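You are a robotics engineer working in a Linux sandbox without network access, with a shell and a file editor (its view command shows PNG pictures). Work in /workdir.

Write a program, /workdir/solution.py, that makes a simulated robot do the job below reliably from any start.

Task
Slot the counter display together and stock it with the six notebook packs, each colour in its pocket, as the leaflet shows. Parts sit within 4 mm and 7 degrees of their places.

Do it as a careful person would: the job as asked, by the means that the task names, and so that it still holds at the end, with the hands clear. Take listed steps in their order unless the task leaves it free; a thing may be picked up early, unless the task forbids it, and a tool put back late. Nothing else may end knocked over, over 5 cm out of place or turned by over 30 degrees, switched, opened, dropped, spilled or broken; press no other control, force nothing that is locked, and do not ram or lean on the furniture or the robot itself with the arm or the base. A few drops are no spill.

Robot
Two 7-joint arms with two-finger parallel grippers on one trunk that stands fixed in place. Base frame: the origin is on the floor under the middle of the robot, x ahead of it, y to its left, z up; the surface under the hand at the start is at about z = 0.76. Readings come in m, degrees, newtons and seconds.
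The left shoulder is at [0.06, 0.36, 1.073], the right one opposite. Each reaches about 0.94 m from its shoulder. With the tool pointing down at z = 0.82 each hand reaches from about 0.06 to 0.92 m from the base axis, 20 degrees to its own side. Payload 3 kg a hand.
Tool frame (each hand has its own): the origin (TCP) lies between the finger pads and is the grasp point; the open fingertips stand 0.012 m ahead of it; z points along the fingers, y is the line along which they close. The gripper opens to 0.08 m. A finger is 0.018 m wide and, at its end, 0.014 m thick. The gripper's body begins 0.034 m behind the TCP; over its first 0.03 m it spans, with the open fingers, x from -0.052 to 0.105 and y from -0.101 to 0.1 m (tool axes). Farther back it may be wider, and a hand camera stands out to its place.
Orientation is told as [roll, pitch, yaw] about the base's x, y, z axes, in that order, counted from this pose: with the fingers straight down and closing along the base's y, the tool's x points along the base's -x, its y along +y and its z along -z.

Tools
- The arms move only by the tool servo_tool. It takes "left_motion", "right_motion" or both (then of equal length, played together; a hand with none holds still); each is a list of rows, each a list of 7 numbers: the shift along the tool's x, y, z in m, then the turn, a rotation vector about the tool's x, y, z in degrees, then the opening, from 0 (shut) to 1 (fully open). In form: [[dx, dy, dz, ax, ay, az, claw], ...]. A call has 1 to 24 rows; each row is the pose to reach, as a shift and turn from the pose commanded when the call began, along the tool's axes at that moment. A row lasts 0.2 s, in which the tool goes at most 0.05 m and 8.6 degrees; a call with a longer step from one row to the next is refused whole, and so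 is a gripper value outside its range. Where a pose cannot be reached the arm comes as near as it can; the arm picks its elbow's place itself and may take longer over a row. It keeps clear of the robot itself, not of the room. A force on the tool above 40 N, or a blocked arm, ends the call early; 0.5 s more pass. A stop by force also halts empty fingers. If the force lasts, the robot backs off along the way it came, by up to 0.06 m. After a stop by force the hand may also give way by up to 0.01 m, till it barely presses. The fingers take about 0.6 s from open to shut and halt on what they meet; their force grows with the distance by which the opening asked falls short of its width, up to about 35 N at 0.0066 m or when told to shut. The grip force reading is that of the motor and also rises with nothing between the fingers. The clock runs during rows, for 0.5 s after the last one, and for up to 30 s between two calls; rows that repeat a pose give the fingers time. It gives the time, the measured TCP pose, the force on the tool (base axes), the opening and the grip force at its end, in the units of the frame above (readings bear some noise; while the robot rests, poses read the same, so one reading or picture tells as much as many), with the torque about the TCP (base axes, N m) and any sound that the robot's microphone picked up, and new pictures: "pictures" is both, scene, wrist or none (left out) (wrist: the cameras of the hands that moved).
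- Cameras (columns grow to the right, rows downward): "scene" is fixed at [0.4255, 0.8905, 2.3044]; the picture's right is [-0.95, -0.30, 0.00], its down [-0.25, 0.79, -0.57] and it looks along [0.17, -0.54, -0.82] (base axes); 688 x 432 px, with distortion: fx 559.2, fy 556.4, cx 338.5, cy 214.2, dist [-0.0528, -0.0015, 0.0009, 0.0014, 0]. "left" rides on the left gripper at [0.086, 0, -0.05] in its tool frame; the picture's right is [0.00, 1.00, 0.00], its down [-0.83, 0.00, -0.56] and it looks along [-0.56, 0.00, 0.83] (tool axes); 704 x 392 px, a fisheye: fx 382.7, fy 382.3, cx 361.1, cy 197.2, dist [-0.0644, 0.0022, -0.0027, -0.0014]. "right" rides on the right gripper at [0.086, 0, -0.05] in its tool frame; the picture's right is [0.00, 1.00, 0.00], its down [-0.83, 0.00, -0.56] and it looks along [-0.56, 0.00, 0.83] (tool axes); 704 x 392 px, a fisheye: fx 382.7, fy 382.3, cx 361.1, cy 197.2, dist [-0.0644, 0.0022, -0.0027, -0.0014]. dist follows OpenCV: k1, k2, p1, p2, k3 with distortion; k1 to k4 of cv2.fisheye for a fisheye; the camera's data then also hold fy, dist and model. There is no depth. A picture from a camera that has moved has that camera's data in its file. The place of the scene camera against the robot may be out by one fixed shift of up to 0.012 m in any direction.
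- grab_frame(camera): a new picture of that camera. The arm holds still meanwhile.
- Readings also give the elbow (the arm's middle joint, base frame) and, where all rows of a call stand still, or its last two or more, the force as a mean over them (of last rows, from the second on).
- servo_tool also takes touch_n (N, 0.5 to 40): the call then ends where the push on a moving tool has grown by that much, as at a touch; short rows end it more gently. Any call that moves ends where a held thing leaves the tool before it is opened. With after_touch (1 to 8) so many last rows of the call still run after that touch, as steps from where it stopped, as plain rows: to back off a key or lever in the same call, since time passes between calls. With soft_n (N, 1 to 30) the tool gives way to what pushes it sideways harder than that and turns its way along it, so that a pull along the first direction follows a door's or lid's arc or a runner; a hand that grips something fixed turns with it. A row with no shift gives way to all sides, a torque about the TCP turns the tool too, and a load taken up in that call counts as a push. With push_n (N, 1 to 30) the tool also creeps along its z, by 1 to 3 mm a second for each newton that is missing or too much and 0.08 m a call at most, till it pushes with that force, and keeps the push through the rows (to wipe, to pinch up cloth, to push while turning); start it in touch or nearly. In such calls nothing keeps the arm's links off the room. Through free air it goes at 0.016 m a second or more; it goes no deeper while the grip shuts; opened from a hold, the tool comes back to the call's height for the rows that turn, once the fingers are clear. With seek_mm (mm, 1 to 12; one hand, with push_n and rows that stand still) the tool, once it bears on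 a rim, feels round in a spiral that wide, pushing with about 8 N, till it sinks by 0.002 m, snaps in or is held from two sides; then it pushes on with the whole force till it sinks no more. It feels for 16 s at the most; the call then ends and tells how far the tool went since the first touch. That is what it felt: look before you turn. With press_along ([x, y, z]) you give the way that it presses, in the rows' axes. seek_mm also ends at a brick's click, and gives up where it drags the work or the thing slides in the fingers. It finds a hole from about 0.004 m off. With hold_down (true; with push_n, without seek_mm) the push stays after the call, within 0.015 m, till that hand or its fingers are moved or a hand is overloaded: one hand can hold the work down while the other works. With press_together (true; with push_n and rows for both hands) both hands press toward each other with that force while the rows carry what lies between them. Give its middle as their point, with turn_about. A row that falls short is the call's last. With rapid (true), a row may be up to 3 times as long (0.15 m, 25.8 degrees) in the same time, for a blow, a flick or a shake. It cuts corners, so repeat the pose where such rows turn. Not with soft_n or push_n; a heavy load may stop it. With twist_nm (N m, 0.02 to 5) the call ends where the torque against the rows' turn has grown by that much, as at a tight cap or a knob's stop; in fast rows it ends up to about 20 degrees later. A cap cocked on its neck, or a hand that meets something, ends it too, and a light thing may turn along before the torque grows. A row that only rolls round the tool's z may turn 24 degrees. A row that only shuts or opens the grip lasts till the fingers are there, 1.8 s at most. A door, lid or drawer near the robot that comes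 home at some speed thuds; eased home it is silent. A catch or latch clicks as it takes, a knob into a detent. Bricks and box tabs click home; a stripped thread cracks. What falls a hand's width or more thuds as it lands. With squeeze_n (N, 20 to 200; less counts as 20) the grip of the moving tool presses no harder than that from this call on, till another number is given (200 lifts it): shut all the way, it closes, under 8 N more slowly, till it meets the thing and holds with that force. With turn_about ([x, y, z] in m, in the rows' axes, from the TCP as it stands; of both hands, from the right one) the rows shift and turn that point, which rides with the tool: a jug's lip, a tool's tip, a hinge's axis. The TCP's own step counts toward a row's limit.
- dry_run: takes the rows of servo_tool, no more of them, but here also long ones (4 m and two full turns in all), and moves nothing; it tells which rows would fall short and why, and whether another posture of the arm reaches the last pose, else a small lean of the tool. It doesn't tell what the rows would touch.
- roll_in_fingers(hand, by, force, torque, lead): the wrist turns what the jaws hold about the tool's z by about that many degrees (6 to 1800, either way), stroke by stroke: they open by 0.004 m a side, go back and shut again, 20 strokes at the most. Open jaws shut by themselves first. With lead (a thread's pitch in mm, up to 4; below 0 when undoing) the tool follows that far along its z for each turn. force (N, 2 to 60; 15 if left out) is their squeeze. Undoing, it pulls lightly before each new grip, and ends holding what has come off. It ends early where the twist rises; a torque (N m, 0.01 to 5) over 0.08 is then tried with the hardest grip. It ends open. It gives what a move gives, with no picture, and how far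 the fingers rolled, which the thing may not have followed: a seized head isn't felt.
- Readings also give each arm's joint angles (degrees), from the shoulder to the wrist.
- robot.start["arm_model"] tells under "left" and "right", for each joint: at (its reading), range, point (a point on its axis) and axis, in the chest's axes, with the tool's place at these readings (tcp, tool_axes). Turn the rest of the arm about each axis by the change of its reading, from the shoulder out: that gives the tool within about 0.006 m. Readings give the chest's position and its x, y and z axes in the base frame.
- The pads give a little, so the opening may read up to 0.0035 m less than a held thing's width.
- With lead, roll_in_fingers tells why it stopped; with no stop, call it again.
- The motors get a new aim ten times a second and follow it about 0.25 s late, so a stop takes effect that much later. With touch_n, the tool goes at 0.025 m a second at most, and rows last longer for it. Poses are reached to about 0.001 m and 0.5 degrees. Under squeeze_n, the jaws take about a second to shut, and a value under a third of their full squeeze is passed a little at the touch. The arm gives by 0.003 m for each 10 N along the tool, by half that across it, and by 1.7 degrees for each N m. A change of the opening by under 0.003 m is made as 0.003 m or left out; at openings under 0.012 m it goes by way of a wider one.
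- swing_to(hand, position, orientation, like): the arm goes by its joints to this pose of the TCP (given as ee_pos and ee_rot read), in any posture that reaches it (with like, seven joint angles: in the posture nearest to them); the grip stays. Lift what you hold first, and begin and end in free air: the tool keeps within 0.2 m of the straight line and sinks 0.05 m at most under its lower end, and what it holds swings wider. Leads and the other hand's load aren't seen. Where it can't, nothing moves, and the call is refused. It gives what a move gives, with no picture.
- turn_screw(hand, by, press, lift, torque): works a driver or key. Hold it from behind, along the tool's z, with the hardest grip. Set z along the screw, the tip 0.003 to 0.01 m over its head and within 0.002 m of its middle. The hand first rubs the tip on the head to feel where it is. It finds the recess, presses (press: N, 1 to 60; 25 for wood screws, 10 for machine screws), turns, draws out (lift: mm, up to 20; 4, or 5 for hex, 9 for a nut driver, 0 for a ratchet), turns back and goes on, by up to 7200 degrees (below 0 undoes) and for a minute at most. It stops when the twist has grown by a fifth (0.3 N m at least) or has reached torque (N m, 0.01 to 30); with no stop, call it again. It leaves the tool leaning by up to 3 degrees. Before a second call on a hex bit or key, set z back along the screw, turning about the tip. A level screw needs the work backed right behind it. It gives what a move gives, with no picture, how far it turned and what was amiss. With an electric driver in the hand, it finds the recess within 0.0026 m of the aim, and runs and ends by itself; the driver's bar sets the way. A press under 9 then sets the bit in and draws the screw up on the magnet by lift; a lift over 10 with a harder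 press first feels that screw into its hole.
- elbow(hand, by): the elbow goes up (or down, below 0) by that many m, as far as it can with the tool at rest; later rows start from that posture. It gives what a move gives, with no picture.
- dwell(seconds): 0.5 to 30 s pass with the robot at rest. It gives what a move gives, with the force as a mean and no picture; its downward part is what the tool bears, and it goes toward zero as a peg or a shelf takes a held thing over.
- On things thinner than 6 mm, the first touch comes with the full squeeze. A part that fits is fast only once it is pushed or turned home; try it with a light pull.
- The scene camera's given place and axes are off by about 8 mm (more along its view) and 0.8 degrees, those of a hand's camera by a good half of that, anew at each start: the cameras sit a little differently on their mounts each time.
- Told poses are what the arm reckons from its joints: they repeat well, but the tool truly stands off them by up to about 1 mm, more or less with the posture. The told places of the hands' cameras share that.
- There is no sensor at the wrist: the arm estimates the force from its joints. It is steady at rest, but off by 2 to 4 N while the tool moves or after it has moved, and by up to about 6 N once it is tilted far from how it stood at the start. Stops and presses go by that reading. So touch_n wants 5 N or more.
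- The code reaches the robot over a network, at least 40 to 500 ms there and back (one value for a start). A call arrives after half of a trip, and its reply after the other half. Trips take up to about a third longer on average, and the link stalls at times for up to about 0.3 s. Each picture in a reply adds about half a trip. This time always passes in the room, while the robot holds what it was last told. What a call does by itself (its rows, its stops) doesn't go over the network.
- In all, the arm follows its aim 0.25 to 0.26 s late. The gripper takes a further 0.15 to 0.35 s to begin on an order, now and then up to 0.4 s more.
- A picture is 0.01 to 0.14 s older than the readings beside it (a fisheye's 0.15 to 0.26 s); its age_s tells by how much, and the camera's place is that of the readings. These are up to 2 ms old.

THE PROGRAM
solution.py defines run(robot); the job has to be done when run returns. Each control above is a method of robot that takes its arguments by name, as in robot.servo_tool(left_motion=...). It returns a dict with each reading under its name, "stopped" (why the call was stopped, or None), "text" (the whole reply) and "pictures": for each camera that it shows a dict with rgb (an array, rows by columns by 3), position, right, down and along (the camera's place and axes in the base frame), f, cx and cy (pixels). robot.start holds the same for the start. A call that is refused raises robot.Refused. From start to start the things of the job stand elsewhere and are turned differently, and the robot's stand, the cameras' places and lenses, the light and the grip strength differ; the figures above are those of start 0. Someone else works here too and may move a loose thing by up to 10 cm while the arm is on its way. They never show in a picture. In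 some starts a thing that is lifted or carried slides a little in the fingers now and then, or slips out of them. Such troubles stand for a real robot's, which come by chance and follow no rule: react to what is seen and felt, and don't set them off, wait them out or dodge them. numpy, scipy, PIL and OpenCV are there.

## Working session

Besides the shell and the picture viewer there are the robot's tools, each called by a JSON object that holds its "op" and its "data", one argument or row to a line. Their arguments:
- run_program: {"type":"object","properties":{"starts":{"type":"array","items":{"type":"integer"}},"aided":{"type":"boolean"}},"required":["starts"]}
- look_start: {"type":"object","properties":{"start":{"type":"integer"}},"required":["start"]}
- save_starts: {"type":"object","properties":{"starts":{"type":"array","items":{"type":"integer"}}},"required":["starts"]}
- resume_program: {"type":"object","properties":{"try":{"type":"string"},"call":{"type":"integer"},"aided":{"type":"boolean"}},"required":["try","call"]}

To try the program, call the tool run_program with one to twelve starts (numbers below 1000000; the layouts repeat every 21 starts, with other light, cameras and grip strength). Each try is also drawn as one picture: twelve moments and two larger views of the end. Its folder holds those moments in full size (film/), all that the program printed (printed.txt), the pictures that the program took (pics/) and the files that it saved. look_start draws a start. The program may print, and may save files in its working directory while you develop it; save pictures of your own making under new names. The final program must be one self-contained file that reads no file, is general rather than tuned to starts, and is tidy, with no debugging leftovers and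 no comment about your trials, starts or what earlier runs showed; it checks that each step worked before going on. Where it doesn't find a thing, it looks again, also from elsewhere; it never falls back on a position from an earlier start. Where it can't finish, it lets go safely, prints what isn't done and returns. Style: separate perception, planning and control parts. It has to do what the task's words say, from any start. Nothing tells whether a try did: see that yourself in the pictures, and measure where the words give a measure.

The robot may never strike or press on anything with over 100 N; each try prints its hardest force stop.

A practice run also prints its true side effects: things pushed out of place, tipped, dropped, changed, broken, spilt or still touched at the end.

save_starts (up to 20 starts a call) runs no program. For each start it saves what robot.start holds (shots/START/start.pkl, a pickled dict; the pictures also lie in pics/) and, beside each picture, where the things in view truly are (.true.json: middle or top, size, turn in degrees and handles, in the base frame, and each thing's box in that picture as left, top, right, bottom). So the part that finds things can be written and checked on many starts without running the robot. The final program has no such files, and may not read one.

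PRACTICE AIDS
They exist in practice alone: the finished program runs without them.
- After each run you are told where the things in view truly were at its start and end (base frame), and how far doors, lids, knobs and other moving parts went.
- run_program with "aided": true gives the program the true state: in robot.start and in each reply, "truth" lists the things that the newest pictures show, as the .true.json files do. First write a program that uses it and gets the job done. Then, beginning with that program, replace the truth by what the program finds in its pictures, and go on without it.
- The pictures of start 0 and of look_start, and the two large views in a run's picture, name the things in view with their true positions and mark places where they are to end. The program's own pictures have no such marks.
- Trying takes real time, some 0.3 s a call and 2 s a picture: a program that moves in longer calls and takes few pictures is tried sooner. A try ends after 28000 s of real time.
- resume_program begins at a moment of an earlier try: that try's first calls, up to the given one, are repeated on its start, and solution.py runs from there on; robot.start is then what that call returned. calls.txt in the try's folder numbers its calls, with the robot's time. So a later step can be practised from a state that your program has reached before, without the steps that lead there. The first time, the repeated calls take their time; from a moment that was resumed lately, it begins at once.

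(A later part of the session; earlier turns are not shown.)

```bash
cd /workdir; tail -n +371 src/e_job.py
```

```text
            self.clear_away(swept_by(plinth, self.site))
            if distance > SITE_SHIFT * (1 if angle < SITE_TURN else 1.6):
                self.drag_plinth()
            else:
                self.turn_plinth()
        raise Trouble("the plinth could not be brought within reach")

    def drag_plinth(self):
        display = self.table.display
        plan = plan_drag(display[0], self.site, self.table.scene(without=display))
        if plan is None:
            raise Trouble("no hand gets at the plinth")
        self.drag(display, *plan, 15)

    def turn_plinth(self):
        arms, display = self.arms, self.table.display
        plan = plan_turn(display[0], self.site, self.table.scene(without=display))
        if plan is None:
            plan = plan_turn(display[0], self.site, self.table.racked)
            if plan is None:
                raise Trouble("there is no room to turn the plinth")
            hands = [body for grip in plan[0].values() for place in plan[1] for body in hand_bodies(place @ grip, 0)]
            self.clear_away(swept_by(display[0], self.site) + hands)
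        grips, places = plan
        tools = {hand: places[0] @ grip for hand, grip in grips.items()}
        if not self.hover(tools, display):
            return
        down = {hand: [raised(tool, lift) for lift in np.linspace(0.045, 0, 10)] for hand, tool in tools.items()}
        if not arms.follow(down, touch_n=10):
            arms.carry_between([np.eye(4)] * 10)
            arms.carry_between([place @ inverse(places[0]) for place in places])
            place_bodies(display, places[-1])
            apart = unit(arms.tool("left")[:3, 3] - arms.tool("right")[:3, 3])
            arms.follow({hand: [pose(apart * SIDE[hand] * 0.008) @ arms.aim[hand]] * 2 for hand in HANDS})
        self.rise_and_see(HANDS, display)

    def calibrate(self):
        plinth, views = self.table.display[0], []
        for hand in HANDS:
            for bearing, distance in ((0, 0.24), (85, 0.3), (160, 0.24), (60, 0.2)):
                views.append(self.look_at(hand, plinth.middle, (bearing, bearing - 20, bearing + 20),
                                          distances=distance + np.array([0, 0.04, 0.08, 0.14]), slants=((60, 0),)))
        self.locate(self.table.display, views)
        if self.table.calibrate(views, [self.table.display]) < 0.75:
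            raise Trouble("the cameras do not agree on the plinth")
        self.table.slack = 0.0005

    def fixtures(self, rack):
        """The things round a rack that cannot be set aside."""
        return [body for group in (self.table.display, *self.table.racks) if group is not rack for body in group]

    def slide_rack(self, rack, place):
        """Slides a rack over the table by one of the parts in it."""
        self.clear_away([Body(rack[0].kind, place)])
        hand = self.take(lambda: plan_handle(rack, place, self.table.scene(without=rack)), rack[0].name)
        motion = place @ inverse(rack[0].pose)
        self.arms.follow({hand: leg(hand, self.arms.aim[hand], motion @ self.arms.aim[hand], 0.005, 2)})
        move_bodies(rack, motion)
        self.let_go(hand)
        self.arms.set_opening(hand, FULL_OPENING)
        self.rise_and_see([hand], rack)

    def pull_rack(self, rack):
        place = plan_pull(rack, self.homes.setdefault(rack[0], rack[0].pose), self.fixtures(rack))
        if place is not None:
            self.slide_rack(rack, place)

    def return_racks(self):
        """A rack goes back as soon as its far parts are out."""
        for rack in self.table.racks[:2]:
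            home = self.homes.get(rack[0], rack[0].pose)
            if rack[1:] and gap_between(rack[0].pose, home)[0] > 0.03 and all_handy(rack, home, self.fixtures(rack)):
                self.slide_rack(rack, home)

    # ---- Fitting a part

    def goal_for(self, part, step):
        table = self.table
        return Goal(part, table.display[0].pose @ step.place, table.scene(), POCKETED.get(part.kind, 0.0))

    def grasp_for(self, part, step, scene=None):
        return plan_grasp(part, scene or self.table.scene(), self.goal_for(part, step))

    def choose(self, step):
        """The handiest part for the step; of the panels, the foremost."""
        parts = [part for part in self.table.scene(without=self.table.display) if part.name == step.name]
        return min(parts, key=lambda part: (part.kind != "panel" and cost_of(self.grasp_for(part, step)), part.middle[0]))

    def make_handy(self, step):
        """Makes room round a part that has no plain grasp, or draws its rack nearer. The near post
        is the handle of the stand, and so it waits till the far one is in reach."""
        table, part = self.table, step.part
        group = table.group_of(part)
        for wanted in group[1:] if part.kind == "post" else [part]:
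            if self.grasp_for(wanted, step) is None:
                grasp = self.grasp_for(wanted, step, [*table.display, *table.racked])
                if grasp is None and group in table.racks:
                    self.pull_rack(group)
                else:
                    self.clear_away(hand_bodies(wanted.pose @ grasp.grip, FULL_OPENING) if group in table.racks else [])

    def height_over(self, hand, place):
        """How high the held part is over that place on the plinth."""
        return (self.arms.tool(hand) - self.table.display[0].pose @ place @ self.held[hand].grip)[2, 3]

    def carry_over(self, hand, place, lift):
        return self.table.display[0].pose @ raised(place, lift) @ self.held[hand].grip

    def measure_hold(self, hand, watcher):
        """Measures how the part sits in the fingers and where the display stands, from the holding
        hand's view and the other's."""
        hold, views, tool = self.held[hand], [self.view(hand), watcher], self.arms.tool(hand)
        hold.part.pose = tool @ inverse(hold.flat_grip)
        self.locate(self.table.display, views, 0.004)
        if not self.table.measure_held(views, hold.part, tool):
            raise Trouble(f"the {hold.part.name} is not to be seen in the fingers")
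        hold.grip = inverse(hold.part.pose) @ tool

    def align(self, hand, place, lift):
        """Brings the held part that high over its place, till the pictures show it there."""
        part = self.held[hand].part
        foot = np.outer((-0.5, 0.5), part.shape.size * EX)
        for _ in range(3):
            self.measure_hold(hand, self.view(OTHER[hand]))
            goal = self.table.display[0].pose @ raised(place, lift)
            miss = np.abs(apply(goal, foot) - apply(part.pose, foot))[:, :2].max()
            self.arms.settle(hand, goal @ self.held[hand].grip, apply(inverse(self.held[hand].grip), foot[1]))
            if miss < 0.0012:
                return

    def insert(self, hand, place):
        """Brings the held part into its place, as far down as the fingers have room. Returns how
        far it has yet to slide."""
        table, hold = self.table, self.held[hand]
        part, plinth = hold.part, table.display[0]
        entering = entering_pose(part.kind, place, hand)
        low = lift_for([Body(part.kind, np.eye(4))], plinth.pose @ entering, table.display, 0.004) + 0.003 * (part.kind == "post")
        high = low + 0.04
        self.go(hand, self.carry_over(hand, entering, high))
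        bearings = {"panel": (70, 55, 85), "post": (100, 115, 85)}.get(part.kind, (45, 30, 60))
        watcher = self.look_at(OTHER[hand], apply(plinth.pose @ entering, (0, 0, low + 0.02)), bearings)
        for attempt, offset in enumerate(OFFSETS):
            self.measure_hold(hand, self.view(OTHER[hand]) if attempt else watcher)
            self.arms.straight(hand, self.carry_over(hand, entering, max(low, self.height_over(hand, entering))))
            descent = leg(hand, self.arms.aim[hand], self.carry_over(hand, entering, low), 0.0033)
            if self.arms.follow({hand: descent}, touch_n=8):
                if part.kind == "post":
                    self.note_length(hand, entering)
            else:
                self.align(hand, pose(offset) @ entering, low)
                drop = max(lift_for(hand_movers(opening), self.carry_over(hand, place, 0), table.display, 0.0015)
                           for opening in (hold.width, hold.gape))
                if drop > POCKETED.get(part.kind, 0.0) + 0.004:
                    raise Trouble(f"the {part.name} has slid in the fingers")
                if part.kind == "panel":
                    self.slot_in(hand, entering, place)
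                elif part.kind == "post":
                    self.plug_in(hand, entering, place)
                elif part.kind in POCKETED:
                    self.slide_in(hand, place, drop, offset)
                else:
                    self.work_in(hand, place, drop)
                if self.height_over(hand, place) < max(drop + 0.003, SEATED):
                    return drop
            self.arms.straight(hand, raised(self.arms.aim[hand], high - self.height_over(hand, entering)), 0.01)
        raise Trouble(f"the {part.name} does not go in")

    def work_in(self, hand, place, drop):
        """Lowers the held part into its place. Where it catches, it is wiggled under a light push."""
        part = self.held[hand].part
        for _ in range(4):
            height = self.height_over(hand, place)
            self.lower(hand, height - (drop or -0.0035), 8, [height - NOTCH_ENTRY] * (part.kind in BOARD_HEIGHT))
            height = self.height_over(hand, place)
            if height < max(drop + 0.003, SEATED):
                return
            self.arms.wiggle(hand, raised(self.table.display[0].pose @ place, height), 0.002)
            if not max(drop + 0.003, SEATED) < self.height_over(hand, place) < height - 0.002:
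                return

    def slide_in(self, hand, place, drop, offset):
        """A pocket's back wall is higher than its front: the part keeps off that wall till it is
        past its top, and then goes down close along it."""
        arms = self.arms
        if self.lower(hand, min(0.011, self.height_over(hand, place) - drop)) < 0.002:
            shift = self.table.display[0].pose[:3, :3] @ (0.002 * EY - offset)
            arms.follow({hand: [pose(shift) @ arms.aim[hand]] * 2})
            if self.height_over(hand, place) > drop + 0.001:
                self.work_in(hand, place, drop)

    def slot_in(self, hand, entering, place):
        """A panel's back corner finds the slot first; then its foot follows and is levelled."""
        arms, across = self.arms, self.table.display[0].pose[:3, 0]
        grip, deep = self.held[hand].grip, SLOT_DEPTH - 0.012
        for width in (0, 0.003, 0.0045):
            if self.height_over(hand, entering) > deep + 0.003:
                if width:
                    sweep = [across * width * share - 0.001 * EZ for share in np.sin(np.linspace(0, 2 * np.pi, 21))]
                    arms.follow({hand: [pose(shift) @ arms.aim[hand] for shift in sweep]})
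                self.lower(hand, self.height_over(hand, entering) - deep, 6)
        if self.height_over(hand, entering) <= deep + 0.003:
            level = arms.aim[hand] @ inverse(entering @ grip) @ place @ grip
            arms.follow({hand: leg(hand, arms.aim[hand], level, 0.002, 0.8)})
            self.lower(hand, self.height_over(hand, place) + 0.0035)

    def note_length(self, hand, entering):
        """A leaning post that touches the rim of its hole shows how far it reaches out of the
        fingers. Returns by how much that was misjudged."""
        hold, error = self.held[hand], self.height_over(hand, entering) - (SLOT_DEPTH - 0.0015)
        hold.grip = raised(hold.grip, error)
        return abs(error)

    def plug_in(self, hand, entering, place):
        """A post's lowest corner dips into the hole and is led into that corner of it; then the
        post is set upright and goes down."""
        arms, way = self.arms, self.table.display[0].pose[:3, :3] @ post_corner(hand)
        if self.lower(hand, self.height_over(hand, entering) - 0.012, 6) > 0.001:
            if self.note_length(hand, entering) > 0.006:
                return
            slope = np.tan(np.radians(POST_LEAN))
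            shifts = np.outer(np.linspace(0, POST_INSET + 0.0035, 8), way - slope * EZ) + 0.0003 * EZ
            arms.follow({hand: [pose(shift) @ arms.aim[hand] for shift in shifts]})
            if self.lower(hand, self.height_over(hand, entering) - 0.0125, 6) > 0.0015:
                return
        upright = self.carry_over(hand, place, self.height_over(hand, entering))
        arms.follow({hand: leg(hand, arms.aim[hand], upright, 0.005, 1.2)})
        self.lower(hand, self.height_over(hand, place) + 0.0035)

    def release(self, hand, place, drop):
        """Lets the part go in its place. Where it has a way to slide yet, the fingers guide it."""
        hold = self.held[hand]
        hold.part.pose = self.table.display[0].pose @ place
        self.table.display.append(hold.part)
        if drop:
            self.arms.set_opening(hand, hold.width + 0.003)
        self.let_go(hand)
        self.arms.set_opening(hand, FULL_OPENING)

    def check(self, step, views):
        """Measures where the step's part has come to stand on the display."""
        self.locate(self.table.display, views, 0.004)
        if not (self.table.measure_fitted(views, step.part) and self.table.sits(step.part, step.place)):
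            self.table.lose(step.part)
            raise Trouble(f"the {step.name} does not sit in its place")

    def fit(self, step):
        if step not in self.steps_left():
            return
        for hand in HANDS:
            if self.arms.wound_up(hand) and hand not in self.held:
                self.rest(hand)
        if step.part is None:
            step.part = self.choose(step)
        if not self.held:
            self.make_handy(step)
        hand, place = self.pick(step.part, self.goal_for(step.part, step))
        place = inverse(self.table.display[0].pose) @ place
        self.release(hand, place, self.insert(hand, place))
        self.check(step, [self.view(hand), self.view(OTHER[hand])])

    # ---- The whole job

    def steps_left(self):
        return [step for step in self.steps if step.part not in self.table.display]

    def recover(self, afresh):
        """Brings hands and beliefs back in order after a step that went wrong; afresh, also the postures."""
        table = self.table
        self.free_hands()
        for hand in HANDS:
            if afresh and hand not in self.held:
                self.rest(hand, afresh)
        for hand, hold in list(self.held.items()):
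            if hold.part not in [step.part for step in self.steps]:
                self.put_aside(hand)
        for part in list(table.lost):
            steps = [step for step in self.steps_left() if step.name == part.name]
            part.homes += [table.display[0].pose @ step.place for step in steps]
            self.search_for(part)
            for step in steps:
                if table.sits(part, step.place):
                    for other in steps:
                        other.part = part if other is step else None
                    table.remove(part)
                    table.display.append(part)

    def persist(self, action, *arguments):
        """Does one thing, with fresh attempts where it goes wrong."""
        fell_short = False
        for attempt in range(ATTEMPTS):
            try:
                if attempt:
                    self.recover(fell_short)
                return action(*arguments)
            except Trouble as trouble:
                if attempt == ATTEMPTS - 1:
                    raise
                print(f"Trying again: {trouble}.")
                fell_short = isinstance(trouble, FellShort)

    def work(self):
        for action in (self.survey, self.bring_plinth, self.calibrate):
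            self.persist(action)
        while self.steps_left():
            self.persist(self.fit, self.steps_left()[0])
            self.persist(self.return_racks)

    def finish(self):
        """Puts down what is still held, and takes the hands clear."""
        with suppress(Trouble):
            self.free_hands()
        for hand in HANDS:
            with suppress(Trouble):
                if hand in self.held:
                    self.put_aside(hand)
                self.rest(hand)


def run(robot):
    job = Job(robot)
    try:
        job.work()
        print("The display is built and stocked.")
    except Trouble as trouble:
        print(f"Giving up: {trouble}. Not in place: {', '.join(step.name for step in job.steps_left())}.")
    job.finish()
```

```bash
cd /workdir; cat build.py; ls dev; cat dev/tail.py 2>/dev/null | head -220
```

```text
#!/usr/bin/env python3
"""build.py final | build.py [key=value ...] [state=runs/.../state_xxx.pkl]"""
import sys, glob, base64, zlib, re
src = ''.join(open(f).read() for f in sorted(glob.glob('/workdir/src/[a-e]*_*.py')))
if sys.argv[1:] != ['final']:
    cfg = {}; exp = ''
    for a in sys.argv[1:]:
        k, v = a.split('=')
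        if k == 'state':
            cfg['state'] = base64.b64encode(zlib.compress(open(v, 'rb').read())).decode()
            cfg['call'] = int(re.search(r'state_(\d+)', v).group(1)); cfg['skip'] = re.search(r'state_\d+_(survey|bring_plinth|calibrate|fit|lost)', v).group(1).replace('lost', 'fit'); print('resume at call', cfg['call'])
        elif k == 'exp': exp = open(v).read()
        else: cfg[k] = eval(v)
    src += open('/workdir/dev/tail.py').read().replace('__HOOKS__', open('/workdir/dev/hooks.py').read()).replace('__CFG__', repr(cfg)) + exp
compile(src, 'solution.py', 'exec')
open('/workdir/solution.py', 'w').write(src)
print(len(src.splitlines()), 'lines')
L.sh
base.py
c1.py
c2.py
c3.py
c4.py
ev.sh
he0_left.npy
he0_right.npy
hooks.py
last.sh
lay.py
layouts.pkl
lib.py
m1.py
m2.py
m3.py
m4.py
m5.py
m6.py
m7.py
meas.py
mini.py
paper.py
pfit.py
pic.py
pp.sh
show.py
slips.py
sub.py
survey_old.py
t1.py
t10.py
t11.py
t12.py
t13.py
t14.py
t2.py
t3.py
t4.py
t5.py
t6.py
t7.py
t8.py
t9.py
tail.py
why.py
x_board.py
x_grip.py
x_press.py


# ---------------- DEV TAIL ----------------
import pickle as _pk, base64 as _b64, time as _tm, traceback as _tb, zlib as _zl
np.set_printoptions(precision=4, suppress=True, linewidth=220)
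_CFG = __CFG__
_S = dict(n=0, t=0.0, truth={}, job=None, k=0, shots={})
def _log(*a):
    line = ' '.join(map(str, (f"[{_S['n']:4d} {_S['t']:6.1f}]", *a))); open('log.txt', 'a').write(line + '\n'); _S['last'] = line[-160:]
def _fmt(T):
    e = Rotation.from_matrix(T[:3, :3]).as_euler('xyz', degrees=True)
    return '(%.1f %.1f %.1f | %.2f %.2f %.2f)' % (*(T[:3, 3] * 1e3), *e)
def _d(a, b):
    s = pose_step(inverse(a) @ b)
    return '(%.2f %.2f %.2f | %.2f %.2f %.2f)' % (*(s[:3] * 1e3), *s[3:])
class _Robot:
    def __init__(s, r): s.r = r; s.start = r.start; s.Refused = r.Refused; _S['t'] = r.start['time_s']
    def __getattr__(s, name):
        f = getattr(s.r, name)
        def g(**kw):
            _S['n'] += 1
            out = f(**kw); _S['t'] = out.get('time_s', _S['t'])
            if out.get('truth'): _S['truth'] = out['truth']
            if name != 'grab_frame':
                hs = [h for h in HANDS if h + '_motion' in kw or kw.get('hand') == h]
                snd = [l for l in out.get('text', '').split('\n') if 'sound' in l.lower() or 'heard' in l.lower() or 'fell short' in l.lower()]
                if 'push_n' in kw and _CFG.get('pushtext'): _log(out['text'][:400])
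                if out.get('stopped') or snd or 'push_n' in kw or _CFG.get('verbose') or 'touch_n' in kw:
                    _log('   .', name, {k: v for k, v in kw.items() if 'motion' not in k}, 'STOP ' + str(out['stopped']).replace('the force on the tool changed by as much as was asked', 'touch').replace('stopped in ', '').replace("; the commanded pose now lies on the row's line, as far along as the tool got", '')[:_CFG.get('stoplen', 60)] if out.get('stopped') else '', *snd,
                         *[f"{h[0]} {np.array(out[h + '_ee_pos'])} F{out[h + '_contact_force']} w{out[h + '_gripper_width']}" for h in hs])
            return out
        return g
def _overlay(view, bodies, scene, sc=1.5):
    im = cv2.resize(np.ascontiguousarray(view.rgb[:, :, ::-1]), None, fx=sc, fy=sc, interpolation=cv2.INTER_CUBIC)
    for l in outlines([view], bodies, scene, 300):
        for (u, v), o in zip(view.project(l.points), l.borne_out()):
            cv2.circle(im, (int(((u + .5) * sc - .5) * 16), int(((v + .5) * sc - .5) * 16)), 14, (0, 255, 0) if o else (255, 0, 255), -1, cv2.LINE_AA, 4)
    return np.ascontiguousarray(im[::-1, ::-1])
def _save(tag, views, bodies, scene, force=False):
    if not (_CFG.get('overlays') or force): return
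    ims = [_overlay(v, bodies, scene, 1.5 if len(views) < 3 else 1) for v in views[:8]]
    nc = 1 if len(ims) < 3 else 2
    while len(ims) % nc: ims.append(ims[0] * 0)
    _S['k'] += 1
    cv2.imwrite(f"o{_S['n']:04d}_{_S['k']:03d}_{tag.replace(' ', '_')}.jpg", np.vstack([np.hstack(ims[i:i + nc]) for i in range(0, len(ims), nc)]))
def _wrap(cls, name, before=None, after=None):
    f = getattr(cls, name)
    def g(self, *a, **k):
        ctx = before(self, *a, **k) if before else None
        r = f(self, *a, **k)
        if after: after(self, ctx, r, *a, **k)
        return r
    setattr(cls, name, g)
__HOOKS__
class _P(_pk.Pickler):
    def persistent_id(s, o):
        if isinstance(o, Shape): return 'S' + next((k for k, v in SHAPES.items() if v is o), 'post')
        if isinstance(o, _Robot): return 'R'
        if isinstance(o, type) and o.__name__ in globals() and globals()[o.__name__] is o and o.__module__ == __name__: return 'C' + o.__name__
        return None
    def reducer_override(s, o):
        if type(o).__module__ == __name__ and not isinstance(o, (type, Shape, _Robot)) and hasattr(o, '__dict__'):
            import copyreg
            return copyreg._reconstructor, (type(o), object, None), {k: v for k, v in o.__dict__.items() if k != 'state'}
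        return NotImplemented
class _U(_pk.Unpickler):
    def persistent_load(s, i): return SHAPES[i[1:]] if i[0] == 'S' else _S['robot'] if i == 'R' else globals()[i[1:]]
def _dump(job, tag):
    with open(f"state_{_S['n']:04d}_{tag.replace(' ', '_')}.pkl", 'wb') as f: _P(f).dump(job)
_run = run
def run(robot):
    import io
    _S['robot'] = robot = _Robot(robot)
    if _CFG.get('state'):
        job = _U(io.BytesIO(_zl.decompress(_b64.b64decode(_CFG['state'])))).load()
        job.arms.state = robot.start; _S['n'] = _CFG['call']
        def init(self, robot): self.__dict__.update(job.__dict__)
        Job.__init__ = init
    t = _tm.process_time()
    try: _run(robot)
    except _Done: _log('DEV STOP')
    except Exception: _log('EXC', '\n'.join(l for l in _tb.format_exc().split('\n') if ('File' in l and not l.endswith(' in g')) or l[:1] not in ' ')[-700:])
    print(_S.get('last', ''))
    _log('end; cpu %.0f' % (_tm.process_time() - t))
    if _CFG.get('shots'): _pk.dump(_S['shots'], open('shots.pkl', 'wb'))
```

```bash
cd /workdir; cat dev/lib.py dev/ev.sh dev/L.sh dev/pic.py dev/sub.py dev/pp.sh; nproc; free -g; ls runs | head -80 | tr '\n' ' '
```

```text
import sys, pickle, time, glob
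import numpy as np
np.set_printoptions(precision=4,suppress=True,linewidth=200)
src="".join(open(f).read() for f in sorted(glob.glob("/workdir/src/[a-e]*_*.py")))
exec(compile(src,'solution','exec'))
def mkview(p,mount=np.eye(4)):
    T=np.eye(4); T[:3,3],T[:3,:3]=p['ee']; far=pose((0,0,5))
    h=p['hand']; o='left' if h=='right' else 'right'
    return View(p,h,mount,{h:T,o:far},{h:p['width'],o:0.08})
def overlay(view,bodies,scene,sc=2,crop=None,match=True):
    im=cv2.resize(np.ascontiguousarray(view.rgb[:,:,::-1]),None,fx=sc,fy=sc,interpolation=cv2.INTER_CUBIC)
    for l in outlines([view],bodies,scene,2000):
        px=view.project(l.points); ok=l.borne_out()
        for (u,v),o in zip(px,ok):
            cv2.circle(im,(int(((u+.5)*sc-.5)*16),int(((v+.5)*sc-.5)*16)),14,(0,255,0) if o else (255,0,255),-1,cv2.LINE_AA,4)
    return np.ascontiguousarray(im[::-1,::-1])
def mosaic(ims,nc,fn='/workdir/v/a.png'):
    ims=list(ims)
    while len(ims)%nc: ims.append(ims[0]*0)
    cv2.imwrite(fn,np.vstack([np.hstack(ims[i:i+nc]) for i in range(0,len(ims),nc)]))
def at(kind,contents,place):
    g=loaded(kind,contents); place_bodies(g,place); return g
import json, os
_CAM=np.eye(4); _CAM[:3,:3]=np.array([[0,1,0],[-0.829,0,-0.559],[-0.559,0,0.829]]).T; _CAM[:3,3]=[0.086,0,-0.05]; _CAM=rigid(_CAM)
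class _U(pickle.Unpickler):
    def persistent_load(s,i): return SHAPES[i[1:]] if i[0]=='S' else None if i=='R' else globals()[i[1:]]
def rundir(run): return sorted(glob.glob(f'/workdir/runs/{run}*'))[0]
def load_state(run,call):
    fs=sorted(glob.glob(rundir(run)+'/state_*.pkl')); f=[x for x in fs if int(os.path.basename(x)[6:10])<=call][-1]
    return _U(open(f,'rb')).load()
def picfile(run,call):
    d=rundir(run)
    files=sorted((f for f in glob.glob(d+'/pics/*.png') if not os.path.basename(f).startswith('000_')),key=lambda f:int(os.path.basename(f).split('_')[0]))
    grabs=[int(l.split()[0]) for l in open(d+'/calls.txt') if 'grab_frame' in l]
    return files[-len(grabs):][int(np.argmin([abs(g-call) for g in grabs]))]
def view_of(run,call,mounts,width=0.08):
    f=picfile(run,call); p=json.load(open(f[:-4]+'.json')); p['rgb']=cv2.imread(f)[:,:,::-1].copy()
    h='left' if 'left' in os.path.basename(f) else 'right'; T=np.eye(4); T[:3,:3]=np.array([p['right'],p['down'],p['along']]).T; T[:3,3]=p['position']
    return View(p,h,mounts[h],{h:rigid(T)@inverse(_CAM),OTHER[h]:pose((0,0,5))},{h:width,OTHER[h]:0.08})
def fmt(T):
    e=Rotation.from_matrix(T[:3,:3]).as_euler('xyz',degrees=True); return '(%.1f %.1f %.1f | %.2f %.2f %.2f)'%(*(T[:3,3]*1e3),*e)
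def dd(a,b):
    s=pose_step(inverse(a)@b); return '(%.2f %.2f %.2f | %.2f %.2f %.2f)'%(*(s[:3]*1e3),*s[3:])
def grabs(run,a,b): return [int(l.split()[0]) for l in open(rundir(run)+'/calls.txt') if 'grab_frame' in l and a<int(l.split()[0])<=b]
def stages(run): return [(int(os.path.basename(f)[6:10]),os.path.basename(f)[11:-4]) for f in sorted(glob.glob(rundir(run)+'/state_*.pkl'))]
# usage: ev.sh RUNPREFIX [width]  -> notable events of each start
for d in /workdir/runs/$1_*; do echo "## $(basename $d)"; grep -E "RECOVER|SLIP|FAIL|EXC|Error|Trouble:|limit|again|False|nudge|end;|DEV|GAVE|LOST|FOUND" $d/log.txt | sed 's/  */ /g; s/servo_tool //; s/the commanded pose is now the measured one//' | cut -c1-${2:-170}; done
# usage: L.sh RUN START from to [width]
awk -v a=$3 -v b=$4 '{n=substr($0,2,4)+0} n>=a && n<=b' /workdir/runs/$1_start$2/log.txt | sed 's/  */ /g; s/servo_tool //; s/touch_n/t/; s/(the readings are from after the stop)//' | cut -c1-${5:-200}
"""pic.py RUN out.png call [call ...]  -> montage of the pictures that these grab_frame calls took (wrist pictures turned upright)"""
import sys, glob, os, cv2, numpy as np
run, out, calls = sys.argv[1], sys.argv[2], [int(c) for c in sys.argv[3:]]
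d = glob.glob(f'/workdir/runs/{run}*')[0]
files = sorted((f for f in glob.glob(d + '/pics/*.png') if not os.path.basename(f).startswith('000_')), key=lambda f: int(os.path.basename(f).split('_')[0]))
grabs = [int(l.split()[0]) for l in open(d + '/calls.txt') if 'grab_frame' in l]
files = files[-len(grabs):]
ims = []
for c in calls:
    i = int(np.argmin([abs(g - c) for g in grabs])); im = cv2.imread(files[i]); print(grabs[i], files[i])
    if 'scene' not in files[i]: im = np.ascontiguousarray(im[::-1, ::-1])
    ims.append(cv2.resize(im, (704, 392)))
nc = 1 if len(ims) == 1 else 2
while len(ims) % nc: ims.append(ims[0] * 0)
cv2.imwrite(out, np.vstack([np.hstack(ims[i:i + nc]) for i in range(0, len(ims), nc)]))
T='/workdir/src/bc_table.py'
A,B,S,C,D,J=['/workdir/src/'+n+'.py' for n in ('a_model','b_perception','bb_search','c_planning','d_control','e_job')]
def sub(f, a, b):
    s=open(f).read(); assert s.count(a)==1, (f,a,s.count(a)); open(f,'w').write(s.replace(a,b))
def between(f, a, b, new):
    s=open(f).read(); assert s.count(a)==1,(a,s.count(a)); i=s.index(a); j=s.index(b,i) if b else len(s); open(f,'w').write(s[:i]+new+s[j:])
cd /workdir/dev
F='s/panel:l57d40/P/g; s/lowris/lr/g; s/tallri/tr/g; s/ calls.*pics//; s/priceb/b1/; s/lowboa/b2/; s/highbo/b3/; s/tallbo/b4/; s/header/H/g; s/bluepa/k1/; s/orange/k2/; s/redpac/k3/; s/greenp/k4/; s/pinkpa/k5/; s/purple/k6/'
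(python paper.py 0 1 2 3 4 5 6 7 8 9 > /tmp/p1 2>&1 &  python paper.py 10 11 12 13 14 15 16 17 18 19 >/tmp/p2 2>&1; wait); cat /tmp/p1 /tmp/p2 | sed -e "$F" | cut -c1-560
2
               total        used        free      shared  buff/cache   available
Mem:               3           0           3           0           0           3
Swap:              0           0           0
002_start0 003_start0 004_start0 005_start0 005_start1 005_start12 005_start17 005_start4 005_start9 006_start0 007_start0 008_start0 009_start0 010_start0 011_start0 012_start0 013_start0 014_start0 015_start0 016_start0 017_start0 018_start0 019_start0 020_start0 021_start0 022_start0 023_start0 024_start0 025_start0 025_start1 025_start3 025_start4 025_start8 025_start9 026_start0 026_start10 026_start11 026_start13 026_start14 026_start2 026_start3 026_start4 026_start5 026_start6 026_start7 026_start9 027_start15 027_start16 027_start18 027_start19 027_start20 027_start22 027_start28 027_start33 028_start21 028_start23 028_start24 028_start25 028_start26 028_start27 028_start29 028_start30 
```

```bash
cd /workdir; cat dev/hooks.py; cat dev/paper.py; bash dev/ev.sh 027 150 | head -120
```

```text
class _Done(BaseException): pass
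def _rel(tb, p): return _fmt(inverse(tb.display[0].pose) @ p.pose)
_wrap(Table, 'read', None, lambda s, c, r, views: (_log('read ->', r, *[f"\n      {g[0].kind} {_fmt(g[0].pose)} sup {support(views, g, s.scene()):.2f}" for g in s.groups], [p.name for p in s.racks[1][1:]]), _save('read', views, s.scene(), s.scene(), r is not None)))
_wrap(Table, 'calibrate', None, lambda s, c, r, views, groups: (_log('mounts', *[_d(np.eye(4), s.mounts[h]) for h in HANDS], 'plinth', _fmt(s.display[0].pose)), len(groups) == 1 and _save('calib', views, groups[0], s.scene())))
_wrap(Table, 'confirm', lambda s, v, g, *a, **k: g[0].pose, lambda s, c, r, views, g, *a, **k: ((not r or gap_between(c, g[0].pose)[0] > 0.001) and _log('  confirm', g[0].kind, r, _d(c, g[0].pose), 'sup %.2f' % support(views, g, s.scene())), not r and _save('NOconfirm ' + g[0].kind, views, g, s.scene(), True)))
_wrap(Table, 'find_again', lambda s, v, g: g[0].pose, lambda s, c, r, views, g: (_log('  find_again', g[0].kind, r, _d(c, g[0].pose)), _save('again ' + g[0].kind, views, g, s.scene(), True)))
_wrap(Table, 'find_lost', lambda s, v, p, near: _dump(_S['job'], 'lost'), lambda s, c, r, views, p, near: (_log('  FOUND' if r else '  NOT FOUND', p.name, len(views), _fmt(p.pose), 'rel', _rel(s, p), 'sup %.2f' % support(views, [p], s.scene())), _save('lost ' + p.name, views, [p], s.scene(), True)))
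_wrap(Table, 'measure_part', lambda s, v, p, *a, **k: p.pose, lambda s, c, r, views, p, *a, **k: (_log('  part', p.name, r, _d(c, p.pose), 'sup %.2f' % support(views, [p], s.scene())), _save('part ' + p.name, views, [p], s.scene(), not r)))
_wrap(Table, 'measure_held', lambda s, v, p, *a, **k: (p.pose, s.display[0].pose), lambda s, c, r, views, p, *a, **k: (_log('  held', r, 'moved', _d(c[0], p.pose), 'disp', _d(c[1], s.display[0].pose), 'rel', _rel(s, p), 'sup', *['%.2f' % support([v], [p], [*s.scene(), p]) for v in views]), _save('held ' + p.name, views, [p, *s.display], [*s.scene(), p], not r)))
_wrap(Table, 'measure_offered', lambda s, v, p, *a, **k: p.pose, lambda s, c, r, views, p, *a, **k: (_log('  offered', r, 'moved', _d(c, p.pose), 'sup', *['%.2f' % support([v], [p], [*s.scene(), p]) for v in views]), _save('offered ' + p.name, views, [p], [*s.scene(), p], True)))
def _stage(name):
    def before(s, *a, **k):
        tag = name + (' ' + a[0].name if a else '')
        _S['stage'] = _S.get('stage', 0) + 1; _S['job'] = s
        _dump(s, tag); _log('=====', tag)
        if _S['stage'] > _CFG.get('stages', 99): raise _Done()
    _wrap(Job, name, before)
    f = getattr(Job, name)
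    def g(s, *a, **k):
        _S['job'] = s
        if _CFG.get('skip') and name != _CFG['skip']: return
        _CFG['skip'] = None
        return f(s, *a, **k)
    setattr(Job, name, g)
for _n in ('survey', 'bring_plinth', 'calibrate', 'fit'): _stage(_n)
_wrap(Handling, 'close_on', None, lambda s, c, r, g: _log(' close_on', g.part.name, g.hand, _fmt(g.grip @ DOWN), 'tool', _fmt(g.part.pose @ g.grip @ DOWN), r, 'w', s.arms.opening(g.hand)))
_wrap(Handling, 'lower', None, lambda s, c, r, h, d, *a: _log('  lower %.1f left %.1f' % (d * 1e3, r * 1e3)))
_wrap(Handling, 'drag', lambda s, g, h, t, n: _log(' drag', g[0].kind, h, len(t), _fmt(t[0] @ DOWN), _fmt(t[-1] @ DOWN)), lambda s, c, r, g, *a: _log(' dragged to', _fmt(g[0].pose)))
_wrap(Job, 'turn_plinth', lambda s: _log(' turn'), lambda s, c, r, *a: _log(' turned to', _fmt(s.table.display[0].pose)))
_wrap(Job, 'slide_rack', lambda s, r, g: _log(' slide', r[0].kind, _d(r[0].pose, g)))
_wrap(Handling, 'nudge', lambda s, r: _log(' nudge', r.kind, _fmt(r.pose)))
_wrap(Handling, 'hand_over', lambda s, h, g: _log(' HANDOVER from', h))
_wrap(Handling, 'put_down', lambda s, h, p: _log(' put_down', s.held[h].part.name, _fmt(p)))
_travel = Arms.travel
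def _trav(s, hand, path, *a, **k):
    start = s.aim[hand]; q = s.state[hand + '_joint angles']
    try: return _travel(s, hand, path, *a, **k)
    except Trouble as e:
        w = Wrist(hand, path[-1])
        if 'lost what' not in str(e): _log('TRAVEL FAIL', hand, _fmt(start @ DOWN), '->', _fmt(path[-1] @ DOWN), 'at', _fmt(s.tool(hand) @ DOWN), 'q', q, '->', s.state[hand + '_joint angles'], 'wrist %.3f tw %.0f bend %.0f roll %.0f' % (w.stretch, w.twist, w.bend, w.roll), 'other', _fmt(s.tool(OTHER[hand]) @ DOWN), 'elbows', s.state['left_elbow'], s.state['right_elbow'], 'WHY', s.state['text'][:300].replace('\n', ' '))
        raise
Arms.travel = _trav
_wrap(Job, 'insert', None, lambda s, c, r, h, place: _log(' inserted, height %.1f drop %.1f' % (s.height_over(h, place) * 1e3, r * 1e3)))
_wrap(Arms, 'unwind', lambda s, h, t: (s.state[h + '_joint angles'], _S['t']), lambda s, c, r, h, t: _log('  unwind', h, c[0], '->', s.state[h + '_joint angles'], '%.1fs' % (_S['t'] - c[1])))
_ti = Trouble.__init__
def _tinit(s, *a): _ti(s, *a); _log('  Trouble:', *a)
Trouble.__init__ = _tinit
_wrap(Job, 'recover', lambda s, *a: _log('RECOVER'))
def _lose(s, part):
    if part not in s.lost:
        _log('SLIP/LOST', part.name, _fmt(part.pose)); _S['robot'].grab_frame(camera='scene')
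_wrap(Table, 'lose', _lose)
_wrap(Handling, 'lift_out', lambda s, h: _log(' lift', s.held[h].part.name, h))
if _CFG.get('goon'):
    _persist = Job.persist
    def _pers(s, action, *a):
        try: return _persist(s, action, *a)
        except Trouble as e:
            if not a: raise
            _log('GAVE UP on', a[0].name, e); _S['robot'].grab_frame(camera='scene')
            s.finish(); s.steps.remove(a[0]); s.table.lost = []
    Job.persist = _pers
if 'attempts' in _CFG: ATTEMPTS = _CFG['attempts']
# kinematic dry run of the whole job with perfect perception
exec(open('/workdir/dev/lib.py').read())
LAY=pickle.load(open('/workdir/dev/layouts.pkl','rb'))
for s,p in {0:(.8946,-.356,-87),1:(.970,-.366,-99),9:(.933,-.388,-115),6:(.90,-.40,-110),15:(.93,-.40,-80),19:(.91,-.43,-100)}.items(): LAY[s]['post stand']=pose((*p[:2],.76),p[2])
class Fake:
    class Refused(Exception): pass
    def __init__(s,st):
        s.start=st; s.T={h:pose(st[h+'_ee_pos'])@DOWN for h in HANDS}; s.w={h:.08 for h in HANDS}; s.n=0; s.rows=0; s.pics=0; s.worst=(1,''); s.grab={}
    def servo_tool(s,**kw):
        s.n+=1
        for h in HANDS:
            rows=kw.get(h+'_motion')
            if rows:
                P=[s.T[h]]+[s.T[h]@step_pose(r[:6]) for r in rows]; s.rows+=len(rows)
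                for a,b in zip(P,P[1:]):
                    d,an=gap_between(a,b); assert d<=.05 and an<=8.6,(d,an)
                    W=Wrist(h,b)
                    for bad,tag in ((W.stretch>.7145,'REACH'),(abs(W.twist)>162,'TWIST'),(tilt_of(b)>25 and not (W.bend<145 and W.roll<min(140,6*W.bend)),'BEND')):
                        if bad and log[-1:]!=[tag]: log.append(tag)
                s.T[h]=rigid(P[-1]); s.w[h]=rows[-1][6]*.08
                if h in s.grab: s.w[h]=max(s.w[h],s.grab[h])
                if h in job.held: s.w[h]=max(s.w[h],job.held[h].width)
        if s.n>12:
            c=clearance(hand_movers(.08),inverse(s.T['right'])@s.T['left'],hand_movers(.08))[0]
            if c<.02: log.append('HANDS%.0f'%(c*1e3))
        out={'stopped':None}
        for h in HANDS:
            out.update({h+'_ee_pos':s.T[h][:3,3],h+'_ee_rot':Rotation.from_matrix((s.T[h]@DOWN)[:3,:3]).as_euler('xyz',degrees=True),h+'_gripper_width':s.w[h],h+'_contact_force':[0,0,10],h+'_joint angles':[0]*7})
        return out
def view(self,hand): fake.pics+=1; return None
Handling.view=view
def read(self,views):
    for g in [self.display,*self.racks]: place_bodies(g,L[g[0].kind])
    self.loose=[[Body(*r)] for r in L['risers']]
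    for p,c in zip(self.racks[1][1:],['red','purple','pink','blue','orange','green']): p.name=c+' pack'
Table.read=read; Table.calibrate=lambda *a:1; Table.confirm=Table.measure_part=Table.measure_held=Table.measure_offered=lambda *a,**k:True
co=Handling.close_on
def close_on(self,g):
    part=g.part; fake.grab={g.hand:g.width}; r=co(self,g); fake.grab={}
    pt=tilt_of(part.pose@g.grip); cam=apply(g.grip,CAMERA_IN_TOOL)
    log.append(f"{part.name.replace(' ','')[:6]}:{g.hand[0]}{g.grip[0,3]*1e3:.0f}d{g.depth*1e3:.0f}"+(f"p{pt:.0f}{'u' if cam[2]>g.grip[2,3]+.045 else 'd'}" if pt>1 else '')+(f"c{g.cost:.1f}" if g.cost>1.5 or part.kind=='post' else ''))
    return r
Handling.close_on=close_on
pr=Job.slide_rack
def pull(self,r,g): log.append('S%.0f/%.0f['%(gap_between(g,r[0].pose)[0]*1e3,gap_between(g,r[0].pose)[1])); pr(self,r,g); log.append(']')
Job.slide_rack=pull
dp=Handling.drag
def drag(self,g,h,t,n): log.append('d%s%d'%(h[0],len(t))); dp(self,g,h,t,n)
Handling.drag=drag
lo=Handling.lower
Handling.lower=lambda self,h,d,*a: (lo(self,h,d,*a)+(0.004 if d==0.012 else 0))
pt=plan_turn
def plan_turn(*a):
    r=pt(*a); log.append('turn%.0f'%turn_to(r[1][0],r[1][-1]) if r else 'NOTURN'); return r
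nu=Handling.nudge
def nudge(self,r): b=r.pose; k=nu(self,r); log.append('NUDGE%.0f'%(gap_between(b,r.pose)[0]*1e3)); return k
Handling.nudge=nudge
ho=Handling.hand_over
def hand_over(self,*a): log.append('OVER'); ho(self,*a)
Handling.hand_over=hand_over
rl=Job.release
def release(self,h,p,d):
    if d: log.append('v%.0f'%(d*1e3))
    rl(self,h,p,d)
Job.release=release
ro=route
def route(*a):
    p,r=ro(*a)
    if r<.001: log.append('room%.0f'%(r*1e3))
    return p,r
ATTEMPTS=1
def setup(s):
    global L,fake,job,log
    L=LAY[s]; fake=Fake(pickle.load(open(f'/workdir/shots/{s}/start.pkl','rb'))); job=Job(fake); log=[]
if __name__=='__main__':
  for s in map(int,sys.argv[1:]):
    setup(s); t=time.time()
    try: job.work(); job.finish()
    except Trouble as e: log.append('TROUBLE '+str(e))
    print(s,job.site[:2,3],' '.join(log),f'| {fake.n} calls {fake.pics} pics {time.time()-t:.0f}s',flush=True)
## 027_start15
[ 193 400.0] close_on panel left (56.7 0.0 125.0 | 0.00 0.00 -180.00) tool (842.3 221.3 890.9 | 2.40 -0.01 98.05) False w 0.0154
[ 196 403.9] confirm board rack False (0.00 0.00 0.00 | 0.00 -0.00 -0.00) sup 0.44
[ 201 417.4] find_again board rack True (0.42 2.93 -0.00 | -0.00 -0.00 0.38)
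[ 204 427.5] confirm board rack False (-0.00 0.00 0.00 | 0.00 0.00 0.00) sup 0.37
[ 208 437.0] find_again board rack True (0.26 2.88 -0.00 | -0.00 -0.00 -0.09)
[ 211 447.3] confirm board rack False (-0.00 0.00 0.00 | 0.00 0.00 -0.00) sup 0.35
[ 215 456.8] find_again board rack True (0.67 -0.96 -0.00 | -0.00 0.00 -0.14)
[ 803 1392.5] end; cpu 122
## 027_start16
[ 335 645.5] close_on tall board left (-35.0 0.0 107.0 | 0.00 0.00 0.00) tool (860.2 275.7 872.7 | -4.45 -0.00 -94.08) False w 0.0148
[ 335 645.5] Trouble: the tall board cannot be gripped where it is
[ 335 645.5] RECOVER
[ 339 650.9] Trouble: the tall board cannot be gripped where it is
[ 339 650.9] RECOVER
[ 341 653.4] Trouble: the tall board cannot be gripped where it is
[ 341 653.4] RECOVER
[ 343 655.9] Trouble: the tall board cannot be gripped where it is
[ 343 655.9] GAVE UP on tall board the tall board cannot be gripped where it is
[ 752 1286.4] Trouble: the post does not go in
[ 752 1286.4] RECOVER
[ 827 1390.0] Trouble: the post does not go in
[ 827 1390.0] RECOVER
[ 931 1532.3] Trouble: the post does not go in
[ 931 1532.3] RECOVER
[1038 1679.0] end; cpu 139
## 027_start18
[ 39 107.6] nudge tall riser (585.0 -259.1 760.0 | -0.00 0.00 76.36)
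[ 351 672.2] . {'touch_n': 8} STOP row 8 (left hand): the force on the tool passed its limit at 68 N (the readings are from after the stop); the comma
[ 352 673.8] close_on low riser left (-15.0 0.0 29.0 | 0.00 0.00 0.00) tool (422.5 245.3 789.0 | 0.00 0.00 0.40) False w 0.0409
[ 356 683.0] confirm low riser False (0.00 -0.00 0.00 | -0.00 -0.00 0.00) sup 0.00
[ 356 683.0] SLIP/LOST low riser (437.5 245.4 760.0 | 0.00 0.00 0.40)
[ 371 709.6] FOUND low riser 4 (389.9 269.5 759.4 | -0.38 -0.23 0.69) rel (-237.2 -145.9 -0.6 | -0.38 -0.23 90.79) sup 0.83
[ 706 1274.5] Trouble: the purple pack does not go in
[ 706 1274.5] RECOVER
[ 871 1557.3] end; cpu 136
## 027_start19
[ 338 667.5] close_on tall board left (-35.0 0.0 107.0 | 0.00 0.00 0.00) tool (852.0 244.8 872.8 | -4.33 0.01 -95.93) False w 0.015
[ 338 667.5] Trouble: the tall board cannot be gripped where it is
[ 338 667.5] RECOVER
[ 342 672.5] Trouble: the tall board cannot be gripped where it is
[ 342 672.5] RECOVER
[ 344 675.1] Trouble: the tall board cannot be gripped where it is
[ 344 675.1] RECOVER
[ 346 677.6] Trouble: the tall board cannot be gripped where it is
[ 346 677.6] GAVE UP on tall board the tall board cannot be gripped where it is
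[ 802 1438.3] end; cpu 112
## 027_start20
[ 223 444.4] Trouble: the panel does not go in
[ 223 444.4] RECOVER
[ 429 774.0] nudge low riser (515.0 272.1 760.0 | 0.00 0.00 90.00)
[ 436 790.8] . {'push_n': 6} STOP row 8 (left hand): the force on the tool passed its limit at 54 N (the readings are from after the stop); the comman
[ 438 792.2] nudge low riser (518.8 290.5 760.0 | -0.00 -0.00 90.14)
[ 444 800.6] . {'push_n': 6} STOP row 8 (left hand): the force on the tool passed its limit at 40 N (the readings are from after the stop); the comman
[ 446 802.0] nudge low riser (522.0 308.7 760.0 | -0.00 -0.00 89.94)
[ 452 810.9] . {'push_n': 6} STOP row 9 (left hand): the force on the tool passed its limit at 42 N (the readings are from after the stop); the comman
[ 454 812.3] nudge low riser (525.7 334.5 760.0 | -0.00 -0.00 89.11)
[ 462 823.4] nudge low riser (529.5 379.5 760.0 | -0.00 -0.00 88.64)
[ 488 868.9] confirm board rack False (0.00 0.00 -0.00 | 0.00 -0.00 0.00) sup 0.64
[ 491 873.5] find_again board rack True (-1.10 0.72 -0.00 | -0.00 -0.00 0.21)
[ 508 901.6] close_on tall board left (-35.0 0.0 107.0 | 0.00 0.00 0.00) tool (839.6 310.6 873.0 | -0.15 0.00 -91.04) False w 0.0149
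[ 511 904.9] confirm board rack False (0.00 0.00 0.00 | 0.00 -0.00 -0.00) sup 0.54
[ 514 909.0] find_again board rack True (0.02 -1.24 0.00 | 0.00 0.00 -0.00)
[ 520 919.3] close_on tall board left (-58.0 0.0 107.0 | 0.00 0.00 0.00) tool (838.9 326.7 873.0 | 1.16 -0.01 -91.25) False w 0.0149
[ 729 1245.2] Trouble: the tall riser does not go in
[ 729 1245.2] RECOVER
[ 791 1341.2] Trouble: the tall riser does not go in
[ 791 1341.2] RECOVER
[1009 1674.7] close_on post right (0.0 0.0 225.5 | 0.00 36.00 0.00) tool (946.1 -350.5 991.3 | -2.65 35.97 158.12) False w 0.0251
[1171 1921.5] end; cpu 157
## 027_start22
[ 35 89.0] close_on low riser left (0.0 0.0 29.0 | 0.00 0.00 -180.00) tool (563.2 71.4 789.0 | -0.00 0.00 -83.54) False w 0.0407
[ 39 99.7] confirm low riser False (-0.00 -0.00 0.00 | -0.00 0.00 -0.00) sup 0.04
[ 39 99.7] SLIP/LOST low riser (563.2 71.4 760.0 | 0.00 0.00 96.46)
[ 54 127.9] FOUND low riser 4 (553.9 147.1 759.2 | -0.85 0.56 96.34) rel (-239.1 -208.1 -0.8 | -0.85 0.56 -175.97) sup 0.90
[ 73 169.3] . {'push_n': 15} STOP row 6 (right hand): the force on the tool passed its limit at 40 N (the readings are from after the stop); the comma
[ 97 207.3] . {'push_n': 15} STOP row 22 (right hand): the force on the tool passed its limit at 40 N (the readings are from after the stop); the comm
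[ 892 1475.3] end; cpu 130
## 027_start28
[ 603 1015.3] close_on green pack right (34.0 0.0 123.0 | 0.00 -15.00 -180.00) tool (825.3 -522.3 889.0 | 0.06 -15.00 90.70) False w 0.0346
[ 611 1030.2] close_on green pack right (34.0 0.0 123.0 | 0.00 15.00 0.00) tool (825.1 -521.9 889.0 | -0.03 15.00 -89.16) False w 0.0346
[ 619 1045.0] close_on green pack right (34.0 0.0 123.0 | 0.00 -15.00 -180.00) tool (825.4 -522.4 889.0 | 0.05 -15.00 90.78) False w 0.0346
[ 619 1045.0] Trouble: the green pack cannot be gripped where it is
[ 619 1045.0] RECOVER
[ 622 1048.6] Trouble: the green pack cannot be gripped where it is
[ 622 1048.6] RECOVER
[ 624 1051.0] Trouble: the green pack cannot be gripped where it is
[ 624 1051.0] RECOVER
[ 626 1053.4] Trouble: the green pack cannot be gripped where it is
[ 626 1053.4] GAVE UP on green pack the green pack cannot be gripped where it is
[ 801 1338.0] end; cpu 113
## 027_start33
[ 28 87.8] confirm low riser False (0.00 0.00 -0.00 | 0.00 -0.00 -0.00) sup 0.04
[ 28 87.8] SLIP/LOST low riser (543.9 189.3 760.0 | 0.00 0.00 74.77)
[ 43 120.1] NOT FOUND low riser 4 (543.9 189.3 760.0 | 0.00 0.00 74.77) rel (-101.9 -268.2 0.0 | 0.00 0.00 174.87) sup 0.21
[ 49 136.6] FOUND low riser 6 (544.9 188.1 759.9 | 0.39 -0.19 75.22) rel (-105.4 -266.5 -0.1 | 0.39 -0.19 175.60) sup 0.68
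[ 51 146.8] confirm low riser False (-0.05 -0.10 0.13 | -0.39 0.19 -0.00) sup 0.09
[ 51 146.8] SLIP/LOST low riser (545.0 188.0 760.0 | 0.00 -0.00 75.22)
[ 66 176.1] FOUND low riser 4 (548.5 191.3 760.3 | -0.75 -0.88 75.33) rel (-100.1 -267.6 0.3 | -0.75 -0.88 176.55) sup 0.68
[ 70 191.3] confirm low riser False (-0.24 0.20 -0.33 | 0.75 0.88 -0.00) sup 0.28
[ 70 191.3] SLIP/LOST low riser (548.3 191.2 760.0 | -0.00 -0.00 75.32)
[ 86 223.8] NOT FOUND low riser 4 (548.3 191.2 760.0 | -0.00 -0.00 75.32) rel (-104.1 -264.6 0.0 | -0.00 -0.00 175.48) sup 0.41
[ 92 241.9] FOUND low riser 6 (546.0 189.2 760.3 | 1.45 0.06 75.36) rel (-107.0 -266.4 0.3 | 1.45 0.06 175.58) sup 0.59
[ 94 252.0] confirm low riser False (0.02 -0.39 -0.32 | -1.45 -0.06 0.00) sup 0.18
[ 94 252.0] SLIP/LOST low riser (546.4 189.1 760.0 | 0.00 0.00 75.36)
[ 108 279.4] FOUND low riser 4 (548.6 191.1 760.1 | -0.46 -0.79 75.35) rel (-102.3 -267.9 0.1 | -0.46 -0.79 175.99) sup 0.68
[ 111 293.4] confirm low riser False (-0.21 0.12 -0.07 | 0.46 0.79 -0.00) sup 0.26
[ 111 293.4] SLIP/LOST low riser (548.5 190.9 760.0 | -0.00 -0.00 75.34)
[ 125 321.0] FOUND low riser 4 (550.4 188.6 756.4 | -3.33 0.43 75.75) rel (-102.0 -262.1 -3.6 | -3.33 0.43 175.88) sup 0.56
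[ 142 364.7] confirm low riser False (0.00 -0.00 0.00 | -0.00 -0.00 -0.00) sup 0.04
[ 142 364.7] SLIP/LOST low riser (559.4 51.5 760.0 | 0.00 0.00 166.22)
[ 155 387.6] FOUND low riser 4 (559.5 50.3 754.4 | -0.05 -1.01 166.13) rel (31.6 -234.3 -5.6 | -0.05 -1.01 -93.65) sup 0.63
[ 348 791.1] confirm board rack False (-0.00 -0.00 -0.00 | -0.00 0.00 0.00) sup 0.22
[ 352 804.3] find_again board rack False (0.00 0.00 0.00 | 0.00 0.00 0.00)
[ 355 811.2] find_again board rack True (-1.62 19.45 -0.00 | -0.00 -0.00 0.76)
[ 603 1248.0] Trouble: the low riser could not be gripped
[ 603 1248.0] RECOVER
[ 625 1303.5] Trouble: the low riser could not be gripped
[ 625 1303.5] RECOVER
[ 646 1357.6] Trouble: the low riser could not be gripped
```

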